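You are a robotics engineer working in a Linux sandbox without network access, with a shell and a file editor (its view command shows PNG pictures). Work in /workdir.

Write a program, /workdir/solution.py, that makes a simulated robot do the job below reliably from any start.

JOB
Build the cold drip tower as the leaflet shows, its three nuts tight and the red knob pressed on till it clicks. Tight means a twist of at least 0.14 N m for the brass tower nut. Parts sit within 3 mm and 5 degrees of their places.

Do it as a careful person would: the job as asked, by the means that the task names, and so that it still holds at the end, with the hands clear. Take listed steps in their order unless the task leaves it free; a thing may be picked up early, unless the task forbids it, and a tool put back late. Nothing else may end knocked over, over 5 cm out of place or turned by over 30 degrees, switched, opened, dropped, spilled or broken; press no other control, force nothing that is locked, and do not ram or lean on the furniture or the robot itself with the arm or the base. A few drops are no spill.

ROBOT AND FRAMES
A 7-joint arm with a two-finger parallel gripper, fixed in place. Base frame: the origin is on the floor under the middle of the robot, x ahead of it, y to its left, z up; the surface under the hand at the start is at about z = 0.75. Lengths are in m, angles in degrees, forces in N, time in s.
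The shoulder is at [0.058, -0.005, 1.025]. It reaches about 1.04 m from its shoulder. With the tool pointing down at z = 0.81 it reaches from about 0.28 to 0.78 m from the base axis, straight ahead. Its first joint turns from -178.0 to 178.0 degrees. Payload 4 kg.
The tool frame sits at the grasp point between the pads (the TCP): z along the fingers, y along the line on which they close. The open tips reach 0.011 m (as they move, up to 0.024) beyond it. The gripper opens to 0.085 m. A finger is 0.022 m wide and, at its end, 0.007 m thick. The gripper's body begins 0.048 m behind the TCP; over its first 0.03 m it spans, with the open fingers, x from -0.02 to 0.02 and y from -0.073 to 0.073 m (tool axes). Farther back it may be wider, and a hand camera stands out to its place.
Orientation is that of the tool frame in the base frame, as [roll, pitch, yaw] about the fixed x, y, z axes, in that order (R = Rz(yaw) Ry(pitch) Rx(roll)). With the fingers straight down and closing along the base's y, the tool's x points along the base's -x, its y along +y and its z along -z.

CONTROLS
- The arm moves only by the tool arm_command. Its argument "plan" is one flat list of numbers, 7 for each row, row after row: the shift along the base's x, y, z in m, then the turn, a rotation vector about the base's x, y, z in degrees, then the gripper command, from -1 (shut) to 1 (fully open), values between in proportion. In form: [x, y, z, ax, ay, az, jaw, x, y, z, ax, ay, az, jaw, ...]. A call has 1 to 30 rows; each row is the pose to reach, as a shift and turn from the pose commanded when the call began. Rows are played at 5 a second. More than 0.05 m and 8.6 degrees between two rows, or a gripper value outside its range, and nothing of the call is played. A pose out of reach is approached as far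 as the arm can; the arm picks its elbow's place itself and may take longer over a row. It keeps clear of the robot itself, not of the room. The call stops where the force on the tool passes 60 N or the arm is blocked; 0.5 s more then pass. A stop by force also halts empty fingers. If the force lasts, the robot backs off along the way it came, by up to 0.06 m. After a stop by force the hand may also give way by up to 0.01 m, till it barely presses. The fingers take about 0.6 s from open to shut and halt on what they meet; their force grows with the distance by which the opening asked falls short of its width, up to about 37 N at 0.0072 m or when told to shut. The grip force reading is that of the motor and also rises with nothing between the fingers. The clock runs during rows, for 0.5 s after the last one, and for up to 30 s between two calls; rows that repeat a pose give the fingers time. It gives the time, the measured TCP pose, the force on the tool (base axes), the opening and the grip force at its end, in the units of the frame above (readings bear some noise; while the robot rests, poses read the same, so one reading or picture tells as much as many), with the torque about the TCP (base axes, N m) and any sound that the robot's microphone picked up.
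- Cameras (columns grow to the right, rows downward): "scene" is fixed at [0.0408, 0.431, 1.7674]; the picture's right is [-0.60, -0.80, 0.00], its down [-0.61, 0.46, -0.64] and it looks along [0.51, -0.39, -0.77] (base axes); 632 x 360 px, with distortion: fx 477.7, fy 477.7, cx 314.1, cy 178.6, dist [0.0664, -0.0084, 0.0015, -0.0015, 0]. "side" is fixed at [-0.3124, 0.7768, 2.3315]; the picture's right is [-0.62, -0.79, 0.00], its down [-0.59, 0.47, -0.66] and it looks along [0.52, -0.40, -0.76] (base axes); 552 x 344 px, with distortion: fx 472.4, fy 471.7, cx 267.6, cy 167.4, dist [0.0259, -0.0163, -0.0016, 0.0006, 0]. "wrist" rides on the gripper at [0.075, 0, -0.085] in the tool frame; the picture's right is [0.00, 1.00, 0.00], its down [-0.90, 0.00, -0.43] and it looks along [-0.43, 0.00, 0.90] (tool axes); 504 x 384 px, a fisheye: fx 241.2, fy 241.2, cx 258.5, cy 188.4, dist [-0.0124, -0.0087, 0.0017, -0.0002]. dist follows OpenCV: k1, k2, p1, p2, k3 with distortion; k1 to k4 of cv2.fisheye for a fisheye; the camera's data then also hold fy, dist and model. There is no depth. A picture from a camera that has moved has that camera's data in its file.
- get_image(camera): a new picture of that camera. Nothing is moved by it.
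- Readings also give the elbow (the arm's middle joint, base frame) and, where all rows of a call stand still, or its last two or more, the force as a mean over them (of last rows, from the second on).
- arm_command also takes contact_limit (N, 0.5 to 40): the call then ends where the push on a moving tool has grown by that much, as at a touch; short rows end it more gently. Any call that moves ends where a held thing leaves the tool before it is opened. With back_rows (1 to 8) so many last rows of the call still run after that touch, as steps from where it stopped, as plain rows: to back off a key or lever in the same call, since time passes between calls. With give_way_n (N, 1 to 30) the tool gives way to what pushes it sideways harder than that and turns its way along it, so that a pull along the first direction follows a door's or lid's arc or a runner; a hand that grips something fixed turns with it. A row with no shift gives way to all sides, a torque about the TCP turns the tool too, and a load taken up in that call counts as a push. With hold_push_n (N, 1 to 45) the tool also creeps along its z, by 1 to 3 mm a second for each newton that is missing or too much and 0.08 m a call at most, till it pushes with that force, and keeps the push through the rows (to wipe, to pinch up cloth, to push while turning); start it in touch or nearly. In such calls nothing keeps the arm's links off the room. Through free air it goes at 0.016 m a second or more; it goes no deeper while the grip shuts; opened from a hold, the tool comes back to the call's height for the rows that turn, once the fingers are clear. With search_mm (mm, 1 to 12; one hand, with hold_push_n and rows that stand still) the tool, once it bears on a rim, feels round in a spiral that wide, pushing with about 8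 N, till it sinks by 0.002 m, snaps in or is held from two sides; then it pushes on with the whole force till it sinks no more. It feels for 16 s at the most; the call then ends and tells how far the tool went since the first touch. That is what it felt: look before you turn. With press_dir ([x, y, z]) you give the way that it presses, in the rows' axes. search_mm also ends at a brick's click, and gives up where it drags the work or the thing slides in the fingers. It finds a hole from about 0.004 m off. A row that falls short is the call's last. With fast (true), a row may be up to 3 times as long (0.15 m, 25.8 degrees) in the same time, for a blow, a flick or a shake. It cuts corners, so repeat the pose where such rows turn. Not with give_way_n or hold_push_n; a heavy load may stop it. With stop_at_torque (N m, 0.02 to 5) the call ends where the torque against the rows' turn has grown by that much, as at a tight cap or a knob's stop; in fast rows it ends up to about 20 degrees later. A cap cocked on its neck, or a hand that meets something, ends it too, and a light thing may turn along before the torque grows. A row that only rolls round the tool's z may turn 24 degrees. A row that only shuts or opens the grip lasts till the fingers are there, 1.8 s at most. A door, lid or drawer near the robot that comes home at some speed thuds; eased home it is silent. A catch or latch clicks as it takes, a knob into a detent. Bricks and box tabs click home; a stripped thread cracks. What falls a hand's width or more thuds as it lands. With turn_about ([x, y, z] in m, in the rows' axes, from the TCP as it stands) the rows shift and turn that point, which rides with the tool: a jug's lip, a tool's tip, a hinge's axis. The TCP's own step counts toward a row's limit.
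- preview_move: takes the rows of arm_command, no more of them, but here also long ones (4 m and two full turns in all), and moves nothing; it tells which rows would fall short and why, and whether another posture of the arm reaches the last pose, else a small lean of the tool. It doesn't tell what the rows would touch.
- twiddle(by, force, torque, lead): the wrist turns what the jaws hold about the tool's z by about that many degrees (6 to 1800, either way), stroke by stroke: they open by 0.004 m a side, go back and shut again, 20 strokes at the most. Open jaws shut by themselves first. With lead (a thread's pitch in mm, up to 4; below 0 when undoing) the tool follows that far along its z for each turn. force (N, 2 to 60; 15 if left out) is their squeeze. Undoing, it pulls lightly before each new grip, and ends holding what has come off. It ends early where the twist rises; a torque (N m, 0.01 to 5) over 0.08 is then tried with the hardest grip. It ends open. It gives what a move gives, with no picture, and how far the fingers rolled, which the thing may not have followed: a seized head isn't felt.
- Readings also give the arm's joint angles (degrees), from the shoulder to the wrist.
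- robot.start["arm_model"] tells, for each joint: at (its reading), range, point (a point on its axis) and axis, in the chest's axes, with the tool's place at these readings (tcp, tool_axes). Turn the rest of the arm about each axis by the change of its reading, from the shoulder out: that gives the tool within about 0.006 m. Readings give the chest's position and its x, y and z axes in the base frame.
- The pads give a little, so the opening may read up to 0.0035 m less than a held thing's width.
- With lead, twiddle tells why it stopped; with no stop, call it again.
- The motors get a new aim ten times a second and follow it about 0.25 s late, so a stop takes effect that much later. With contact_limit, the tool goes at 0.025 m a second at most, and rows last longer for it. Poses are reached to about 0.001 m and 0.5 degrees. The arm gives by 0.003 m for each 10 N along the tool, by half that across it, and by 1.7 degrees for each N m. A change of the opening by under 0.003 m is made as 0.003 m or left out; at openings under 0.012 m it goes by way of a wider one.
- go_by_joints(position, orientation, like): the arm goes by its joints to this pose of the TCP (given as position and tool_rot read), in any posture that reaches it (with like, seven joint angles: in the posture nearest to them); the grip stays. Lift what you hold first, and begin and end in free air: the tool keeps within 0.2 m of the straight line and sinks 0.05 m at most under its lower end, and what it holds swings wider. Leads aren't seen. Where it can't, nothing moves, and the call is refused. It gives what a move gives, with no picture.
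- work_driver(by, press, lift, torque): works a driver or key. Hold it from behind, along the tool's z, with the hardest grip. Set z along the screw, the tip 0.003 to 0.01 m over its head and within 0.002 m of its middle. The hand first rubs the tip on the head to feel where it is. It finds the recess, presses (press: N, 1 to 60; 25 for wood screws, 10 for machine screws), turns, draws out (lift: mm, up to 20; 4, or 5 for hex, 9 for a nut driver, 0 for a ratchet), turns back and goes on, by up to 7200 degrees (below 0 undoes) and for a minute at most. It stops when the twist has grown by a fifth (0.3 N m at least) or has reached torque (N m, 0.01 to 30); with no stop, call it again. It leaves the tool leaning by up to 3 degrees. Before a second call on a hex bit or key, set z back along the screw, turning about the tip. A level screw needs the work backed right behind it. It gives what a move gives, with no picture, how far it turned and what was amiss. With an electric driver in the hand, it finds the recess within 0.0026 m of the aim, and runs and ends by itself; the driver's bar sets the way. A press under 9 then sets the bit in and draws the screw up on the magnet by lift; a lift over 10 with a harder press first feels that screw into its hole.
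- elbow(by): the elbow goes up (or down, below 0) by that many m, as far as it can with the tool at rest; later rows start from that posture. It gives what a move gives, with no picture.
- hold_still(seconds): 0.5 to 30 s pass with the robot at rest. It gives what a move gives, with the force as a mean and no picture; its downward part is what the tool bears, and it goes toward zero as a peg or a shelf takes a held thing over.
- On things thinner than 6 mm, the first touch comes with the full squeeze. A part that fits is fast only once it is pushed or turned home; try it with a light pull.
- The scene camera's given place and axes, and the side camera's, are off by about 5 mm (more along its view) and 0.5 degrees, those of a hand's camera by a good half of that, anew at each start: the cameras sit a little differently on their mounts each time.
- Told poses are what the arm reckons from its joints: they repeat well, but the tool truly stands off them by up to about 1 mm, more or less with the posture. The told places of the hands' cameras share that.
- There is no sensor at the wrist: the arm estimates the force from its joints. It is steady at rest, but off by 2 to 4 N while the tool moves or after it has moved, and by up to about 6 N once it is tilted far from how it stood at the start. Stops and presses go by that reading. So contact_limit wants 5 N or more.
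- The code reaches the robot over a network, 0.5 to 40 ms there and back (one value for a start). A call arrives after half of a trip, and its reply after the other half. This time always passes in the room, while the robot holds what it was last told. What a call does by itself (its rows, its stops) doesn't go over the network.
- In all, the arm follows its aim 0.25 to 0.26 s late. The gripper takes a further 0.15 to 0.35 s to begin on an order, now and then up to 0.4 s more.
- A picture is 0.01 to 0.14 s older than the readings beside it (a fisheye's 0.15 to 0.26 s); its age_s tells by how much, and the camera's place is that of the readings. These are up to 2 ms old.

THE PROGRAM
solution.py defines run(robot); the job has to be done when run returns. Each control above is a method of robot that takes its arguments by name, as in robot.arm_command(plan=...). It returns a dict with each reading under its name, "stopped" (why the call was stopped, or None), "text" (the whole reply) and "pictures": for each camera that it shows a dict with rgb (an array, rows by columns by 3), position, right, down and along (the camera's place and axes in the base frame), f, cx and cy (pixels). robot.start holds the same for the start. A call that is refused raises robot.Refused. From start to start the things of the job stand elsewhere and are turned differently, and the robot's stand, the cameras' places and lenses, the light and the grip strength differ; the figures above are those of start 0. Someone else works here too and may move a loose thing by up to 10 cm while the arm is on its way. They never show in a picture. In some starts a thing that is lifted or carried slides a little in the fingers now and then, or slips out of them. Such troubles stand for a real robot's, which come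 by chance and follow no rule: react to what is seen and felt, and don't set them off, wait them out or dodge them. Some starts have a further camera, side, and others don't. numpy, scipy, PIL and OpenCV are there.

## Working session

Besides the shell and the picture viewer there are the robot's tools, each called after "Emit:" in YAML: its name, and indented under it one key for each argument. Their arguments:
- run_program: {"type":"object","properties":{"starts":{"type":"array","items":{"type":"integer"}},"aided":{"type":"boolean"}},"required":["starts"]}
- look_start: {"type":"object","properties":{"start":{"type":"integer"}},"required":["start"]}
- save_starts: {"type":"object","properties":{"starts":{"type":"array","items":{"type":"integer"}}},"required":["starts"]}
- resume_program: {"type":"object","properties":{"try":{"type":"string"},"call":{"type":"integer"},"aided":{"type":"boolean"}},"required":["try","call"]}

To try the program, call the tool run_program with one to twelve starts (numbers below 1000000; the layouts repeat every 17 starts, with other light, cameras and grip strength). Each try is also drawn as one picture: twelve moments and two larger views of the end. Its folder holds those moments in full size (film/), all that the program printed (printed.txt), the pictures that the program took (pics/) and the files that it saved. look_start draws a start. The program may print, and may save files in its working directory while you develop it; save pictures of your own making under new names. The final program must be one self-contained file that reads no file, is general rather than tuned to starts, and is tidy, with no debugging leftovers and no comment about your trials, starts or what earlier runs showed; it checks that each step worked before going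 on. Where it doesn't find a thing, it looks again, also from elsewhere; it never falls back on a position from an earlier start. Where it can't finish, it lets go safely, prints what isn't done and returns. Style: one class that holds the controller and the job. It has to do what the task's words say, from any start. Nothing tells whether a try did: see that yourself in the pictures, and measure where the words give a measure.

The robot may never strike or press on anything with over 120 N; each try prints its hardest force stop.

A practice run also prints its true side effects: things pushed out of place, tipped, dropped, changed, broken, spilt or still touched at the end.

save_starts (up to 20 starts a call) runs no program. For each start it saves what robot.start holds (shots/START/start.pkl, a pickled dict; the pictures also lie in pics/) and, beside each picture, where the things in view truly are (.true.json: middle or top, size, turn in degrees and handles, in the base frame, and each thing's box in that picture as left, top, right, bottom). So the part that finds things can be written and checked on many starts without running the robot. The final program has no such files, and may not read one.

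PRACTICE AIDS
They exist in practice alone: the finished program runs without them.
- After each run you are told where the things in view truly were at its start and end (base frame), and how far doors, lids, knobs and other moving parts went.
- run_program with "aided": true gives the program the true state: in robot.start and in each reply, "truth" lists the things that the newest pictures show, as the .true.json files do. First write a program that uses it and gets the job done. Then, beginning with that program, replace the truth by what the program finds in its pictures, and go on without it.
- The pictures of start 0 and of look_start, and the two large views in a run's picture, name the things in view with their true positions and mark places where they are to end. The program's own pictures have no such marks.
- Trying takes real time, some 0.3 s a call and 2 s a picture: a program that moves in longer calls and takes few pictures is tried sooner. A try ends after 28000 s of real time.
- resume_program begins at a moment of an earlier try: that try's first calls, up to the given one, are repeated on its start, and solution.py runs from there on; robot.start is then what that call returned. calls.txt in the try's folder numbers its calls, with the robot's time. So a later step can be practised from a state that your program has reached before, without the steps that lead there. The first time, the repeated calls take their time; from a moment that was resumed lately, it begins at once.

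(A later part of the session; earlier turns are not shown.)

```bash
cd /workdir && cat src/00_head.py src/10_parts.py
```

```text
"""Builds the cold drip tower of the leaflet, guided by the wrist camera and by touch.

Lengths are in m and angles in degrees, except joint angles, which are in radians.
"""
import contextlib
import itertools
from types import SimpleNamespace as Record

import cv2
import numpy as np
from scipy.spatial.transform import Rotation

MM = 0.001
UP = np.array([0.0, 0.0, 1.0])
TABLE = 0.75
FULL_WIDTH = 0.085
HAND_LENGTH = 0.31


def unit(v):
    return v / (np.linalg.norm(v, axis=-1, keepdims=True) + 1e-12)


def level(angle):
    """Horizontal unit vectors at these compass angles."""
    a = np.radians(angle)
    return np.stack([np.cos(a), np.sin(a), 0 * a], -1)


def bearing(v):
    return np.degrees(np.arctan2(v[..., 1], v[..., 0]))


def span(v):
    """Horizontal length."""
    return np.hypot(v[..., 0], v[..., 1])


def wrap(angle, period=360.0):
    return (angle + period / 2) % period - period / 2


def turn(vector):
    return Rotation.from_rotvec(vector, degrees=True).as_matrix()


def turn_between(R0, R1):
    return Rotation.from_matrix(R1 @ np.swapaxes(R0, -1, -2)).as_rotvec(degrees=True)


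def squared(R, like):
    """The axes R, tipped a little so that their z runs like that of the others."""
    return turn(np.degrees(np.cross(R[:, 2], like[:, 2]))) @ R


def aim(heading, lean):
    """Tool axes with the camera on the heading's side and the fingers leaning that way."""
    heading, lean = np.broadcast_arrays(np.asarray(heading, float), np.radians(lean)[...])
    z = level(heading) * np.sin(lean)[..., None] - UP * np.cos(lean)[..., None]
    y = level(heading - 90)
    return np.stack([np.cross(y, z), y, z], -1)


def at_height(p, z):
    return np.array([p[0], p[1], z])


def balls(corner, opposite, radius):
    """Spheres (x, y, z, radius) that fill a box."""
    axes = []
    for low, high in np.sort([corner, opposite], 0).T:
        room = max(high - low - 2 * radius, 0)
        axes.append((low + high - room) / 2 + np.linspace(0, room, int(np.ceil(room / radius / 1.3)) + 1))
    return np.array([(*c, radius) for c in itertools.product(*axes)])


def link(start, end, half_depth, radius):
    """Spheres that fill a finger link running between two (y, z) points of the tool frame."""
    count = int(np.ceil(np.linalg.norm(np.subtract(end, start)) / radius / 1.3)) + 1
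    across = balls((-half_depth, 0, 0), (half_depth, 0, 0), radius)[:, 0]
    return np.array([(x, y, z, radius) for y, z in np.linspace(start, end, count) for x in across])


def tip_reach(width):
    """How far the fingertips stand beyond the TCP at this opening."""
    return np.sqrt(0.05715 ** 2 - (width / 2 - 0.0049) ** 2) - 0.032


def hand_shape(width):
    """The hand at this opening as spheres in the tool frame."""
    half, tip = width / 2 / MM, tip_reach(width) / MM
    knee = (half + 26, tip - 48)
    root = (np.interp(half, [0, 9.5, 31], [57, 60, 64]), np.interp(half, [0, 9.5, 31, 42.5], [-66, -72, -85, -92]))
    finger = np.vstack([
        balls((-11, half, tip - 38), (11, half + 7, tip), 3.5),
        link((half + 9, tip - 23), (half + 9, tip - 38), 11, 4.5),
        link((half + 8, tip - 46), knee, 13.5, 6.5),
        link(knee, root, 13.5, 6.5),
        link(root, (34, -92), 13.5, 7),
        link((half + 8, tip - 52), (13, -84), 19.5, 6)])
    body = np.vstack([
        balls((-20, -22, -49), (20, 22, -80), 8),
        balls((-30, -42, -80), (30, 42, -106), 13),
        balls((-55, -16, -86), (-30, 16, -122), 7),
        balls((33, -45, -150), (72, 45, -172), 11),
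        [(82, y, -101, 16) for y in (-4, 4)],
        [(x, y, z, 8) for x, z in np.linspace((37, -123), (72, -108), 5) for y in (-6, 6)],
        [(0, 0, z, 38.5) for z in range(-122, -240, -16)],
        [(0, 0, z, 48) for z in range(-250, -340, -22)]])
    return np.vstack([finger, finger * [1, -1, 1, 1], body]) * MM

ROD_CIRCLE = 0.062
LEAST_MERIT, CLOSE_MERIT, FALLEN_MERIT, SURE_MERIT = 0.25, 0.35, 0.4, 0.55
THIRDS = np.array([0.0, 120.0, 240.0])
ROD_SPOTS = ROD_CIRCLE / MM * level(THIRDS)[:, :2]


def kind(name, count, solids, outline, rings=(), face=None, tint=None, grip=(0, 0, 0), least_merit=LEAST_MERIT, **more):
    """A kind of part; sizes in mm, from the middle of its foot.

    solids: upright cylinders (x, y, radius, top) that contain it. outline: the edges that it shows.
    rings: the circles (radius, height) by which it is first found. face: points that show its tint.
    grip: the width between the pads, their height, and how far the fingertips reach past that.
    least_merit: how well it must match to count as found."""
    solids = np.array(solids, float) * MM
    width, grip_height, grip_depth = np.array(grip) * MM
    return Record(**{
        "name": name, "count": count, "solids": solids, "outline": np.vstack(outline), "rings": np.array(rings) * MM,
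        "face": face, "tint": tint, "width": width, "grip_height": grip_height, "grip_depth": grip_depth,
        "height": solids[:, 3].max(), "radius": (span(solids) + solids[:, 2]).max(), "stands_at": TABLE,
        "glass": False, "three_armed": False, "turns": np.arange(0, 360, 5.0),
        "tint_spread": (0.28, 0.12, 0.14), "least_merit": least_merit, "flanks": [], "tilts": (), **more})


def may_topple(part, tilts, holds, flanks):
    """Adds to a kind the tilts at which it can lie, the heights at which it is then held, and its outline so.

    One that cannot be stood up at once is first laid on its side; a flat one is set on its edge, and tips upright."""
    part.tilts, part.holds, part.flanks = tilts, np.array(holds) * MM, flanks
    part.halfway = min((*tilts, 65), key=lambda tilt: abs(tilt - 90))


def thing_at(part, p, R=np.eye(3), stray=False):
    """A thing of this kind; a stray one has been found after a fall."""
    return Record(kind=part, p=p, R=R, placed=False, stray=stray, merit=0)


def shelf_outline():
    arm = np.vstack([
        circle(44, 12, angles=np.arange(26, 95, 5.2)), circle(3.7, 12, (62, 0)),
        circle(13, 12, (62, 0), np.arange(-75, 76, 15)),
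        [np.r_[np.array([x, side * (19.2 - x / 10), 12]) * MM, unit(np.array([10, -side, 0])), 0, 0, 0, 0]
         for x in (47, 52, 57) for side in (-1, 1)]])
    return [circle(24.3, 12)] + [turned(arm, turn(UP * angle)) for angle in THIRDS]


BASE = kind("base", 1, [(0, 0, 80, 16), (0, 0, 38, 22)] + [(*spot, 3, 254) for spot in ROD_SPOTS],
            [circle(79.4, 15), circle(33.1, 20.7), circle(38.1, 20.7)]
            + [row for spot in ROD_SPOTS for row in (wall(2.75, 30, 251, spot, 9), circle(2.35, 254, spot))],
            [(79.4, 15), (33.1, 20), (38.1, 20)], three_armed=True)
SHELF = kind("shelf", 2, [(0, 0, 44, 12)] + [(*spot * k, 13.5, 12) for spot in ROD_SPOTS for k in (0.75, 1)],
             shelf_outline(), [(24.3, 12), (44, 12)], grip=(20, 10, 7), least_merit=0.5, three_armed=True, turns=THIRDS)
PILLAR = kind("pillar", 6, [(0, 0, 9, 100)],
              [circle(8.8, 100), circle(3.4, 100), wall(8.7, 10, 95, spacing=9), circle(8.7, 0, solid=True)],
              [(8.8, 100), (3.4, 100)], grip=(17.5, 88, 14), least_merit=0.36, stands_at=TABLE + 0.01)
CARAFE = kind("carafe", 1, [(0, 0, 31.7, 62), (0, 0, 26, 70)],
              [circle(25.9, 70), circle(23.2, 70), circle(31.9, 51), circle(31.9, 38)],
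              [(25.9, 70), (31.9, 51), (31.9, 38)], circle(31.5, 44), (-0.33, 0.13, 0.03), (63, 50, 14), glass=True)
FUNNEL = kind("funnel", 1, [(0, 0, 28, 17)], [circle(28.1, 17)],
              [(28.1, 17)], circle(20, 15), (-0.16, 0.7, 0.47), (56, 14.7, 6), 0.4)
DISH = kind("dish", 1, [(0, 0, 30.5, 14.5)], [circle(30.5, 14.5)],
            [(30.5, 14.5)], circle(14, 6), (0.5, 0.14, 0.04), (60, 11, 7), 0.45)
LID = kind("lid", 1, [(0, 0, 31, 16)], [circle(31.1, 16), circle(3.9, 16)],
           [(31.1, 16), (3.9, 16)], circle(18, 16), (-0.1, 0.31, 0.24), (63, 13, 5), 0.38)
AMBER = kind("amber glass", 1, [(0, 0, 28, 62)], [circle(28, 62), circle(25.2, 62), circle(28, 14), wall(28, 20, 56)],
             [(28, 62), (28, 14)], circle(15, 30), (-0.28, 0.29, 0.4), (55, 50, 12), glass=True)
BLUE = kind("blue glass", 1, [(0, 0, 31.9, 78)],
            [circle(31.9, 78), circle(29, 78), circle(31.6, 14), wall(31.6, 20, 72), circle(7.9, 19.6)],
            [(31.6, 78), (31.6, 14)], circle(18, 40), (-0.13, -0.17, -0.3), (63.5, 64, 12), 0.15, glass=True)
FILTER = kind("filter", 1, [(0, 0, 19.5, 4), (0, 0, 5.6, 54)],
              [circle(19.4, 4), circle(5.4, 54, angles=np.arange(0, 360, 12)), wall(1.8, 14, 42, spacing=4)],
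              [(19.4, 4), (5.4, 54)], circle(12, 4), (0.08, 0.08, -0.05), (11.5, 50, 7))
NUT = kind("nut", 3, [(0, 0, 10.5, 14.8)], [circle(10.5, 14.8), circle(3.2, 14.8), wall(10.5, 6, 12)],
           [(10.5, 12)], circle(6.8, 14.8), (0, 0.2, 0.42), (21, 11.5, 8), 0.32, tint_spread=(0.28, 0.12, 0.3))
KNOB = kind("knob", 1, [(0, 0, 9.6, 14)], [circle(9.3, 14), circle(9.6, 0.5, solid=True), wall(9.6, 3, 10)],
            [(9.4, 12)], circle(4.5, 14), (-0.12, 0.62, 0.39), (19.3, 11.5, 8), 0.32)
NEEDLE = kind("needle", 1, [(0, 0, 3.5, 100), (0, 0, 6.5, 32)],
              [circle(3.3, 100), wall(3.4, 42, 97, spacing=5), circle(6.3, 30)],
              [], wall(0, 45, 95), (-0.55, 0.06, 0.38), (7, 92, 8), 0.15, stands_at=TABLE + 0.012)
RACK_CORNERS = [(-70, -45), (120, -45), (120, 45), (-70, 45)]
RACK = kind("rack", 1, [(x, y, 27, 10) for x in range(-50, 101, 25) for y in (-25, 25)]
            + [(x, y, 5, 35) for x in (-50, 0, 50) for y in (-26, 26)] + [(98, 0, 12, 28)],
            [border(RACK_CORNERS, 10), border(RACK_CORNERS, 0, solid=True), circle(11, 26, (98, 0))])
ROD = kind("rod", 3, [(0, 0, 3, 254)], [wall(2.75, 30, 251)], grip=(6, 50, 16), turns=np.zeros(1))
LOOKALIKES = [[SHELF], [CARAFE, FUNNEL, DISH, LID, AMBER, BLUE], [FILTER, NUT, KNOB]]
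ON_THE_TABLE = sum(LOOKALIKES, [])
LOOSE_FITS = [CARAFE, FUNNEL, AMBER, FILTER, DISH, BLUE, LID]
NEEDLE_SPOT = 0.098

may_topple(PILLAR, (90,), (55, 70, 88), drum(8.7, 0, 100))
may_topple(CARAFE, (90,), (40, 50), drum(31.9, 38, 51) + drum(31.7, 0, 60)[:2] + [circle(25.9, 70)])
may_topple(AMBER, (90,), (40, 50), drum(28, 14, 62) + drum(23, 0, 14)[:2])
may_topple(BLUE, (90,), (50, 64), drum(31.7, 20, 78) + drum(23, 0, 20)[:2])
may_topple(FUNNEL, (180,), (0, 2, 4), drum(28, 7, 17) + drum(22.3, 0, 7)[1:2] + [circle(3.4, 0)])
may_topple(DISH, (180,), (-2, 0, 2), drum(30.3, 3, 14.5) + [circle(2.6, 0)] * 3)
may_topple(LID, (180,), (-1, 1, 3), drum(31.1, 6, 16) + drum(28.3, 0, 6)[1:2] + [circle(6.3, 0)])
may_topple(FILTER, (105,), (48,), drum(19.2, 0, 3.5)[1:] + drum(1.6, 20, 41)[:1] + drum(5.5, 42, 54))
may_topple(NEEDLE, (92,), (55, 72, 92), drum(3.3, 34, 100) + drum(6, 17, 33) + drum(3, 2, 16)[:2])
may_topple(KNOB, (90, 180), (10, 7, 4), drum(9.6, 0, 14) + [faced(circle(4.1, 0), -1)] * 3)
may_topple(NUT, (51, 90, 180), (11, 8, 5), drum(10.5, 5, 14.8) + [
    faced(circle(3.2, 14.8), 1), *(faced(rows, -1) for rows in (circle(3.2, 0), *drum(6.5, 0, 5)[:2]))])


def step(part, on, seat, entry, leans, rod=None, offsets=(0,)):
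    """A step of the leaflet: the part, what centres it, the height of its foot when home and when it first
    meets the tower, the hand's leans that suit it, and which rod it goes on, counted from the farthest."""
    return Record(kind=part, on=on, seat=TABLE + seat * MM, entry=TABLE + entry * MM, leans=leans, rod=rod,
                  offsets=np.array(offsets) * MM)


STEPS = [
    step(CARAFE, BASE, 16, 23, (-5, 0, -10, 5), offsets=(0, 4, -4)),
    step(FUNNEL, CARAFE, 79, 86, (-5, 0, -10, 5), offsets=(0, 4, -4)),
    *[step(PILLAR, BASE, 16, 254, (58, 64, 52, 70), rod) for rod in range(3)],
    step(SHELF, BASE, 116, 254, (0, 5, -5, 10, -10)),
    step(AMBER, SHELF, 114, 128, (0, 5, -5, 10), offsets=(0, 4, -4)),
    step(FILTER, AMBER, 118, 176, (0, 4, -4)),
    step(DISH, AMBER, 173, 176, (0, 8, 15)),
    *[step(PILLAR, BASE, 128, 254, (25, 35, 45), rod) for rod in range(3)],
    step(SHELF, BASE, 228, 254, (15, 10, 20, 25)),
    *[step(NUT, BASE, 245.5, 254, (0,), rod) for rod in range(3)],
    step(BLUE, SHELF, 220, 240, (10, 0, 20, 30)),
    step(NEEDLE, BLUE, 224, 240, (0, 8, 15, 25)),
    step(LID, BLUE, 292.3, 298, (10, 0, 20)),
    step(KNOB, NEEDLE, 314.4, 324, (0, 8, 15))]

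ON_TABLE = np.diag([3 * MM, 3 * MM, 0, 0, 0, 3])[[0, 1, 5]]
SHELF_PLAY = ([4 * MM, 0, 0, 0, 0, 0], 5), ([0, 4 * MM, 0, 0, 0, 0], 5), ([0, 0, 0, 0, 0, 14], 10)
ANY_WAY = np.diag([2 * MM, 2 * MM, 2 * MM, 2, 2, 2])
FALL_RANGE, LEAST_CHANGE, SWEEP_REACH = 0.5, 0.08, 45
LEANING_DOUBT, UPTURNED_ALLOWANCE = 0.1, 0.1
MOUNT_DOUBT = np.diag([3 * MM, 3 * MM, 7 * MM, 0.4, 0.4, 0.4])
OPPONENTS = np.array([[1 / 3, 1, 0.5], [1 / 3, -1, 0.5], [1 / 3, 0, -1]])
ARM_ROOM = 0.56
FARTHEST_ROD, BASE_DISTANCE = 0.645, 0.56
NUT_HOME, NUT_TORQUE, NUT_PITCH, NUT_LEAST_TURN = TABLE + 0.24, 0.2, 1.0, 1400
KNOB_HOME = TABLE + 0.3096
LEAST_AGILITY = 0.035
ROUTE_HEIGHTS = [(0, 0), (0.95, 0), (0, 0.95), (0.95, 0.95), (1.12, 0), (0, 1.12), (1.12, 0.95), (0.95, 1.12),
                 (1.12, 1.12), (1.2, 1.2), (1.27, 1.27)]
LEAST_GAP = 2 * MM
HOPS = np.vstack([1.5 * level(np.arange(0, 720, 120) + [0, 0, 0, 60, 60, 60]), 3 * level(np.arange(12) * 150.0)]) * MM
SIGHT_LINE = np.array([(75 * k, 0, -85 * k, 7) for k in np.linspace(0.25, 1, 10)]) * MM
PICK_SPARE, PLACE_SPARE, ROD_SPARE = 16 * MM, 8 * MM, 25 * MM
CELL = 2 * MM
MAP = np.stack(np.meshgrid(np.arange(-0.4, 1.1, CELL), np.arange(-1.05, 1.05, CELL), [0.0]), -1)[:, :, 0]
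PATCH = np.stack(np.meshgrid(*[np.arange(-45, 46) * CELL] * 2, [0.0]), -1)[:, :, 0]


def cell_of(points):
    return (points[..., :2] - MAP[0, 0, :2]) / CELL


def match_ring(edges, radius):
    """For each cell of the map, how well the edges run along a circle round it."""
    band, angle = np.exp(-((span(PATCH) - radius) / CELL / 0.8) ** 2), np.radians(2 * bearing(PATCH))
    return sum(cv2.filter2D(edges[..., k], -1, band * wave / band.sum())
               for k, wave in enumerate((np.cos(angle), np.sin(angle))))


def resting(part, spot, floor, tilt, heading):
    """A part that rests on a floor with its middle over a spot, tilted towards this heading."""
    thing = thing_at(part, np.zeros(3), turn(UP * heading) @ turn([0, tilt, 0]), stray=True)
    thing.p = at_height(spot - middle_of(thing), floor - floor_of(thing))
    return thing


def place(p, R, rise, entry=None, support=None, around=(), slack=0.0):
    """A pose for a part's foot, with a free way this high over it.

    entry: the height at which it first meets something. around: the things that it goes into.
    slack: how far short of it the part may be let go."""
    return Record(p=p, R=R, rise=rise, entry=p[2] if entry is None else entry, support=support, around=list(around),
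                  slack=slack)


def grips_from_side(thing, spot):
    """Ways to take a part that lies to a spot, with the fingertips just clear of the floor at both ends."""
    part, grips = thing.kind, []
    ends = [(thing, 0), (thing_at(part, spot.p, spot.R), spot.slack)]
    halfway = (tilt_of(thing) + tilt_of(spot)) / 2
    for more, (rank, height) in itertools.product(range(-40, 41, 10), enumerate(part.holds)):
        R, depth = aim(0, halfway + more), 12 * MM
        for end, slack in ends:
            lean = np.radians(tilt_of(end) - halfway - more)
            room = end.p[2] + height * end.R[2, 2] - floor_of(end) + slack - 2.5 * MM
            depth = min(depth, (room - 0.011 * abs(np.sin(lean))) / max(np.cos(lean), 0.1))
        if depth > -4 * MM:
            p = UP * height - R[:, 2] * (tip_reach(part.width) - depth)
            grips.append(Record(p=p, R=R, cost=(0.5 * rank + 0.03 * abs(more)) * MM - depth))
    return grips


def grips_for(part, leans, offsets=(0,)):
    """Ways to hold a part, as TCP poses in its own frame.

    A shelf is held by its ring, and a rod with the pads facing the way that it is to be dragged."""
    spots = [(np.zeros(3), 0, 0)]
    if part is SHELF:
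        spots = [(0.034 * level(60 + off), 60 + off + side, 0.1 * abs(off))
                 for off in range(-18, 19, 6) for side in (90, -90)]
    if part is ROD:
        spots = [(np.zeros(3), side + off, 0.1 * abs(off)) for off in range(-50, 51, 10) for side in (90, -90)]
    grips = []
    for (rank, lean), offset, (spot, heading, cost) in itertools.product(enumerate(leans), offsets, spots):
        R = aim(heading, lean)
        height = max(part.grip_height, 3 * MM - part.grip_depth * R[2, 2] + 0.011 * abs(R[2, 0]))
        p = spot + UP * height - R @ [offset, 0, tip_reach(part.width) - part.grip_depth]
        grips.append(Record(p=p, R=R, cost=(cost + 0.5 * rank) * MM + 0.2 * abs(offset)))
    return grips
```

```bash
cd /workdir && cat src/50_job.py
```

```text
    # ------------------------------------------------------------------ handling parts

    def pick(self, thing, station):
        """Takes a part, after looking from close by that it is still there."""
        part, grip = thing.kind, station.grip
        thing.home = self.spot_for(part, thing.p, thing.R)
        thing.R = station.R @ grip.R.T
        self.set_jaws(part.width + PICK_SPARE)
        self.travel(station.q)
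        self.move(station.p + UP * station.rise, station.R)
        before = [self.overviews[-1], self.overview()]
        if self.align([thing], [self.look()]) < (LEAST_MERIT if lies(thing) else CLOSE_MERIT):
            self.decoys.append(thing)
            raise RuntimeError("the %s is not where it was seen" % part.name)
        p, R = thing.p + thing.R @ grip.p, thing.R @ grip.R
        self.move(p + UP * (station.rise - 0.01), R)
        self.upset = thing
        self.ease_to(p + UP * 4 * MM)
        if self.align([thing], [self.look()]) < LEAST_MERIT:
            raise RuntimeError("the %s is not between the fingers" % part.name)
        self.move(thing.p + thing.R @ grip.p, thing.R @ grip.R)
        if lies(thing):
            self.shift(-UP * 3 * MM, step=0.5 * MM, contact_limit=5)
        self.set_jaws(0)
        if abs(self.width - part.width) > 4.5 * MM:
            raise RuntimeError("the fingers did not close on the %s" % part.name)
        view = self.look()
        if part.three_armed:
            self.search([thing], [view], *SHELF_PLAY)
        self.fit([[thing]], [view], ON_TABLE / [2, 2, 1, 1, 1, 1])
        thing.home.p, self.held, self.upset, self.before = thing.p, thing, None, before
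        self.note_grip()
        self.trace_load(view)
        if not self.shift(UP * station.rise):
            raise RuntimeError("the %s could not be lifted" % part.name)

    def ease_to(self, p):
        """Goes to a place that should be free, slowly enough to stop at a touch."""
        if not any(self.move(p, step=5 * MM, contact_limit=10) for _ in range(2)):
            raise RuntimeError("the hand met something on its way")

    def line_up(self, goal, height, aside=np.zeros(3), yaw=0.0):
        """Brings the held part into the attitude of the goal and over it, with its foot at this height."""
        part = self.held
        R = squared(part.R, goal.R)
        if part.kind.three_armed:
            R = turn(UP * (wrap(bearing(goal.R[:, 0]) - bearing(R[:, 0]), 120) + yaw)) @ R
        self.line = goal.p + aside
        if not self.move(at_height(self.line, height) + R @ self.grip.p, R @ self.grip.R):
            raise RuntimeError("the %s could not be lined up" % part.kind.name)

    def carry(self, goal):
        """Takes the held part to where it hangs over the goal."""
        part = self.held.kind
        station = self.stations(part, goal, [self.grip], PLACE_SPARE, self.columns(goal.around))[0]
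        if station.gap < -MM:
            raise RuntimeError("the %s sits badly in the fingers" % part.name)
        self.travel(station.q)
        self.line_up(goal, goal.p[2] + goal.rise)

    def descend(self, goal, lowest):
        """Lowers the held part, edging towards its line, till it touches or is this low; slowly where it may touch."""
        part, rows = self.held, []
        z, off = part.p[2], (self.line - part.p)[:2]
        while z > lowest and len(rows) < 30:
            likely = z < goal.p[2] + 0.012 or -0.018 < z - goal.entry < 0.008 or goal.rise < 0.05
            z = max(z - (2 * MM if likely else 5 * MM), lowest)
            rows.append([*off * min(0.5, MM / (span(off) + 1e-9)), z - part.p[2], 0, 0, 0])
        if rows:
            self.play(rows, contact_limit=7)
            self.check_hold()

    def bear_down(self, **options):
        self.play([np.zeros(6)] * 4, hold_push_n=8, press_dir=[0, 0, -1], **options)
        self.check_hold()

    def coax(self, goal, seated):
        """Pushes on a part that bears short of its place, then feels for the hole; tells whether it sank."""
        part, sunk = self.held, self.held.p[2] - 1.2 * MM
        self.bear_down()
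        for _ in range(2):
            if part.p[2] > max(sunk, seated):
                self.bear_down(search_mm=4)
                self.line_up(goal, part.p[2] + MM, (part.p - goal.p) / 2)
        return part.p[2] < sunk

    def hop(self, goal):
        """Lifts a part that has caught on a rod and tries it at places round about; tells whether it sank."""
        stuck = self.held.p[2]
        on_tip = stuck > goal.entry - 4 * MM
        middle = (self.line if on_tip else self.held.p) - goal.p
        for count, offset in enumerate(HOPS if on_tip else 0.7 * HOPS[:12]):
            self.line_up(goal, stuck + 3 * MM, middle + offset, (0, 0.8, -0.8)[count % 3])
            self.descend(goal, stuck - 5 * MM)
            if stuck - 3 * MM < self.held.p[2] and abs(self.held.p[2] - stuck) > 0.7 * MM:
                self.descend(goal, stuck - 5 * MM)
            if self.held.p[2] < stuck - 3 * MM:
                return True
        self.line_up(goal, stuck + MM, middle)
        return False

    def sink(self, goal):
        """Lowers the held part to its place by touch; tells whether it got there."""
        part, seat, depth = self.held, goal.p[2], goal.entry - goal.p[2]
        seated = seat + np.clip(depth / 4, MM, 3 * MM) if depth else np.inf
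        self.descend(goal, goal.entry + 5 * MM)
        while part.p[2] > seat + MM:
            before = part.p[2]
            self.descend(goal, seat - 4 * MM)
            if part.p[2] > max(before - 1.5 * MM, seat + MM):
                on_rod = part.kind in (PILLAR, SHELF) and part.p[2] > seated
                if not (on_rod and self.hop(goal) or self.coax(goal, np.inf if on_rod else seated)):
                    break
        near_enough = seat + np.clip(depth / 3, 2 * MM, 5 * MM)
        if part.p[2] > near_enough:
            self.find_in_hand(self.look())
        return not depth or part.p[2] < near_enough and span(part.p - goal.p) < 7 * MM

    def check_hold(self):
        if self.width < self.held.kind.width - 5 * MM:
            raise RuntimeError("the %s has left the fingers" % self.held.kind.name)

    def let_go(self, goal):
        """Opens the fingers a little and draws them up and clear."""
        part, self.held = self.held, None
        part.p, part.R = goal.p, squared(part.R, goal.R)
        self.set_jaws(part.kind.width + PLACE_SPARE + MM)
        clear = max(goal.p[2] + goal.rise, part.p[2] + part.kind.height + 0.02)
        if not self.shift(UP * (clear + tip_reach(self.width) + 0.005 - self.p[2]), step=0.015):
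            raise RuntimeError("the hand could not leave the %s" % part.kind.name)
        return part

    def put_down(self, spot):
        self.carry(spot)
        self.find_in_hand(self.look())
        self.line_up(spot, spot.p[2] + spot.rise - 4 * MM)
        if not self.sink(spot):
            raise RuntimeError("the %s could not be put down" % self.held.kind.name)
        thing = self.let_go(spot)
        if self.align([thing], [self.look()]) < LEAST_MERIT:
            self.upset = thing
            raise RuntimeError("the %s does not stand where it was put" % thing.kind.name)

    def restage(self, thing, keep_clear=()):
        """Moves a part to a free spot within easy reach; tells whether the hand could get at it."""
        for spot in self.spots_for(thing, keep_clear):
            choice = self.choose_move(thing, spot)
            if choice:
                self.pick(*choice)
                self.put_down(spot)
                return True
        return False

    # ------------------------------------------------------------------ the job

    def rod_distances(self):
        return span(self.base.p + ROD_CIRCLE * level(THIRDS) @ self.base.R.T - self.shoulder)

    def draw_base_in(self):
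        """Drags the base a stretch nearer, unless the hand can already stand upright over each of its rods."""
        if self.rod_distances().max() < FARTHEST_ROD:
            self.rods = ROD_CIRCLE * level(THIRDS[np.argsort(-self.rod_distances())])
            return
        haul = next((haul for haul in self.hauls() if self.station_for_haul(haul).gap > 4 * MM), None)
        if not haul or self.drags >= 8:
            raise RuntimeError("the base stands too far off")
        if not all(self.restage(thing, haul.lane) for thing in haul.in_way):
            raise RuntimeError("the way for the base cannot be cleared")
        self.drags += 1
        self.drag(haul, self.station_for_haul(haul))

    def drag(self, haul, station):
        """Drags the base by a rod, and looks where it ended."""
        self.set_jaws(ROD.width + ROD_SPARE)
        self.travel(station.q)
        self.move(station.p + UP * station.rise, station.R)
        if self.agreement([self.base], [self.look()])[0] < LEAST_MERIT / 2:
            raise RuntimeError("the base is no longer where it was seen")
        self.ease_to(station.p)
        self.set_jaws(0)
        if self.width < ROD.width / 3:
            raise RuntimeError("the fingers did not close on the rod")
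        try:
            self.shift(haul.shift, step=5 * MM, contact_limit=40)
        finally:
            way = at_height(self.p - station.p, 0)
            veer = wrap(bearing(haul.shift) - bearing(haul.rod - self.base.p))
            swing = turn(UP * veer * (1 - np.exp(-span(way) / 0.12)))
            self.put_tower(haul.rod + way + swing @ (self.base.p - haul.rod), swing @ self.base.R)
        self.set_jaws(ROD.width + ROD_SPARE)
        self.shift(UP * station.rise, step=0.015)
        self.find_tower(self.views_of_tower())

    def stand_up(self, part):
        """Stands up the parts of this kind that lie, and looks that they have not ended on their heads."""
        for _ in range(5):
            thing = next(filter(lies, self.loose(part)), None)
            if not thing:
                break
            if not self.restage(thing):
                self.decoys.append(thing)
                break
            if 180 in part.tilts:
                self.things += self.look_again(thing)

    def fetch(self, task):
        """Takes a part for this step in a grip that suits its place in the tower."""
        self.stand_up(task.kind)
        grips = grips_for(task.kind, task.leans, task.offsets)
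        for _ in range(3):
            things = [thing for thing in self.loose(task.kind) if not lies(thing)]
            things = [thing for thing in things if thing.stray] or things
            if not things:
                raise RuntimeError("no %s is to be had" % task.kind.name)
            choice = self.choose(things, grips, self.seat_of(task))
            if choice:
                return self.pick(*choice)
            nearest = min(things, key=lambda thing: span(thing.p - self.shoulder))
            if not (task.kind in ON_THE_TABLE or nearest.stray) or not self.restage(nearest):
                break
        raise RuntimeError("there is no grip that gets the %s to its place" % task.kind.name)

    def look_down_on(self, spot):
        """A view of the tower from above, with nothing of the hand before it."""
        heading = bearing(spot - self.shoulder)
        views = self.tour([(at_height(spot - 0.06 * level(heading), self.tower_top() + 0.06), heading, 0)])
        return views[0] if views else self.look()

    def sight_tower(self, view, support):
        """Follows the tower, and the part in it that matters now, as far as they show past the hand's load."""
        if self.agreement(self.tower(), [view])[0] < LEAST_MERIT / 2:
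            raise RuntimeError("the tower is no longer where it was seen")
        self.fit([self.tower()], [view], ON_TABLE / 6, (1.5, 1.25))
        self.fit([[support]], [view], ON_TABLE / 12, (1.25,))

    def install(self, task):
        """Sets the held part into the tower; one that the tower holds fast is taken to be on."""
        self.carry(self.seat_of(task))
        for _ in range(3):
            view = self.look()
            self.sight_tower(view, self.seat_of(task).support)
            self.find_in_hand(view)
            goal = self.seat_of(task)
            self.line_up(goal, goal.p[2] + goal.rise - 3 * MM)
            self.sounds = ""
            if self.sink(goal) or not self.draw_out(goal):
                break
        else:
            raise RuntimeError("the %s does not go into its place" % task.kind.name)
        if task.kind in LOOSE_FITS:
            self.centre(goal)
        if task.kind is NUT:
            self.tighten()
            goal.p[2] = NUT_HOME
        if task.kind is KNOB:
            self.press_on()
            goal.p[2] = KNOB_HOME
        self.held.placed = True
        self.inspect(self.let_go(goal))

    def centre(self, goal):
        """Takes the load off a seated part and brings it onto the tower's axis, lest the plays add up."""
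        part = self.held
        if span(part.p - goal.p) > 1.2 * MM:
            self.find_in_hand(self.look())
        unloaded = part.p[2] + 0.3 * MM
        for share in np.geomspace(0.8, 0.25, 12):
            off, loaded = self.base.p - part.p, part.p[2] < unloaded
            if not loaded and span(off) < 0.5 * MM:
                break
            self.shift(at_height(share * off, 0.7 * MM * loaded))

    def draw_out(self, goal):
        """Lifts the held part off the tower again; where it is held fast it is set back, and that is told."""
        start = self.p
        if self.shift(UP * (goal.p[2] + goal.rise - self.held.p[2]), step=5 * MM, contact_limit=14):
            return True
        self.move(start, step=3 * MM, contact_limit=25)
        return False

    def inspect(self, part):
        """Looks that a part sits in its place, and notes how the tower stands now."""
        views = [self.look_down_on(self.base.p)]
        tower_shows = self.align(self.tower(), views, 10 * MM) >= 1.6 * LEAST_MERIT
        if not tower_shows or self.align([part], views, 2 * MM) < CLOSE_MERIT:
            views = self.views_of_tower()
            self.find_tower(views)
            if self.align([part], views, 2 * MM) < LEAST_MERIT:
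                self.forget(part)
                self.upset = part
                raise RuntimeError("the %s is not in its place" % part.kind.name)

    def tighten(self):
        """Runs the nut down its thread and pulls it tight; notes it if that fails."""
        rolled = 0
        for _ in range(6):
            self.take(self.robot.twiddle(by=1800, force=20, torque=NUT_TORQUE, lead=NUT_PITCH))
            rolled += self.now["fingers rolled"]
            if self.now["stopped"]:
                break
        self.jaw = 2 * self.width / FULL_WIDTH - 1
        if "torque asked for" not in (self.now["stopped"] or ""):
            self.faults.append("a nut did not get tight")
        elif rolled < NUT_LEAST_TURN:
            self.faults.append("a nut got tight before it was down")

    def press_on(self):
        """Presses the knob harder and harder till it clicks."""
        for force in (15, 25, 35, 45):
            if "snap" not in self.sounds:
                self.play([np.zeros(6)] * 10, hold_push_n=force, press_dir=[0, 0, -1])
        if "snap" not in self.sounds:
            self.faults.append("the knob did not click")

    def rise_clear(self):
        """Lifts the hand and its load straight up over what stands right by it."""
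        spheres, columns = self.load_shape(), self.columns()
        lowest = self.p[2] + (spheres[:, :3] @ self.R[2] - spheres[:, 3]).min()
        beside = span(columns[:, :2] - self.p[:2]) < columns[:, 2] + 0.05
        self.shift(UP * max(columns[beside, 3].max(initial=TABLE) + 0.015 - lowest, 0), step=0.012)

    def free_hand(self):
        """Gets the hand clear after a mishap, and puts back what it holds."""
        self.rest()
        if self.held and self.width < self.held.kind.width - 5 * MM:
            self.forget(self.held)
            self.upset, self.held = self.held, None
        if not self.held and self.jaw < -0.99:
            self.set_jaws(self.width + PLACE_SPARE)
        self.rise_clear()
        if self.held:
            self.put_down(self.held.home)

    def give_up(self):
        """Leaves the hand empty and clear; what cannot be put back is lowered onto whatever is under it."""
        with contextlib.suppress(*self.mishaps):
            self.free_hand()
        if self.held:
            with contextlib.suppress(*self.mishaps):
                self.shift(UP * (TABLE - self.held.p[2]), step=5 * MM, contact_limit=8)
            with contextlib.suppress(*self.mishaps):
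                self.let_go(self.spot_for(self.held.kind, self.held.p, self.held.R))

    def next_job(self):
        """Does the next thing that is to be done."""
        if not self.first:
            self.survey()
        elif self.rods is None:
            self.draw_base_in()
        else:
            self.fetch(self.next_step())
            self.install(self.next_step())

    def work(self):
        """Goes through the leaflet; after a mishap it looks again and tries anew."""
        failures = 0
        while len(self.tower()) <= len(STEPS) and failures < 9:
            try:
                if failures:
                    self.free_hand()
                    self.survey()
                self.next_job()
                failures = 0
            except self.mishaps as mishap:
                print("Mishap:", mishap)
                failures += 1
        if failures:
            self.give_up()
        self.faults += ["the %s is not in" % task.kind.name for task in STEPS[max(len(self.tower()) - 1, 0):]]
        print("Not done: " + "; ".join(self.faults) if self.faults else "The tower is built.")


def run(robot):
    TowerBuilder(robot).work()
```

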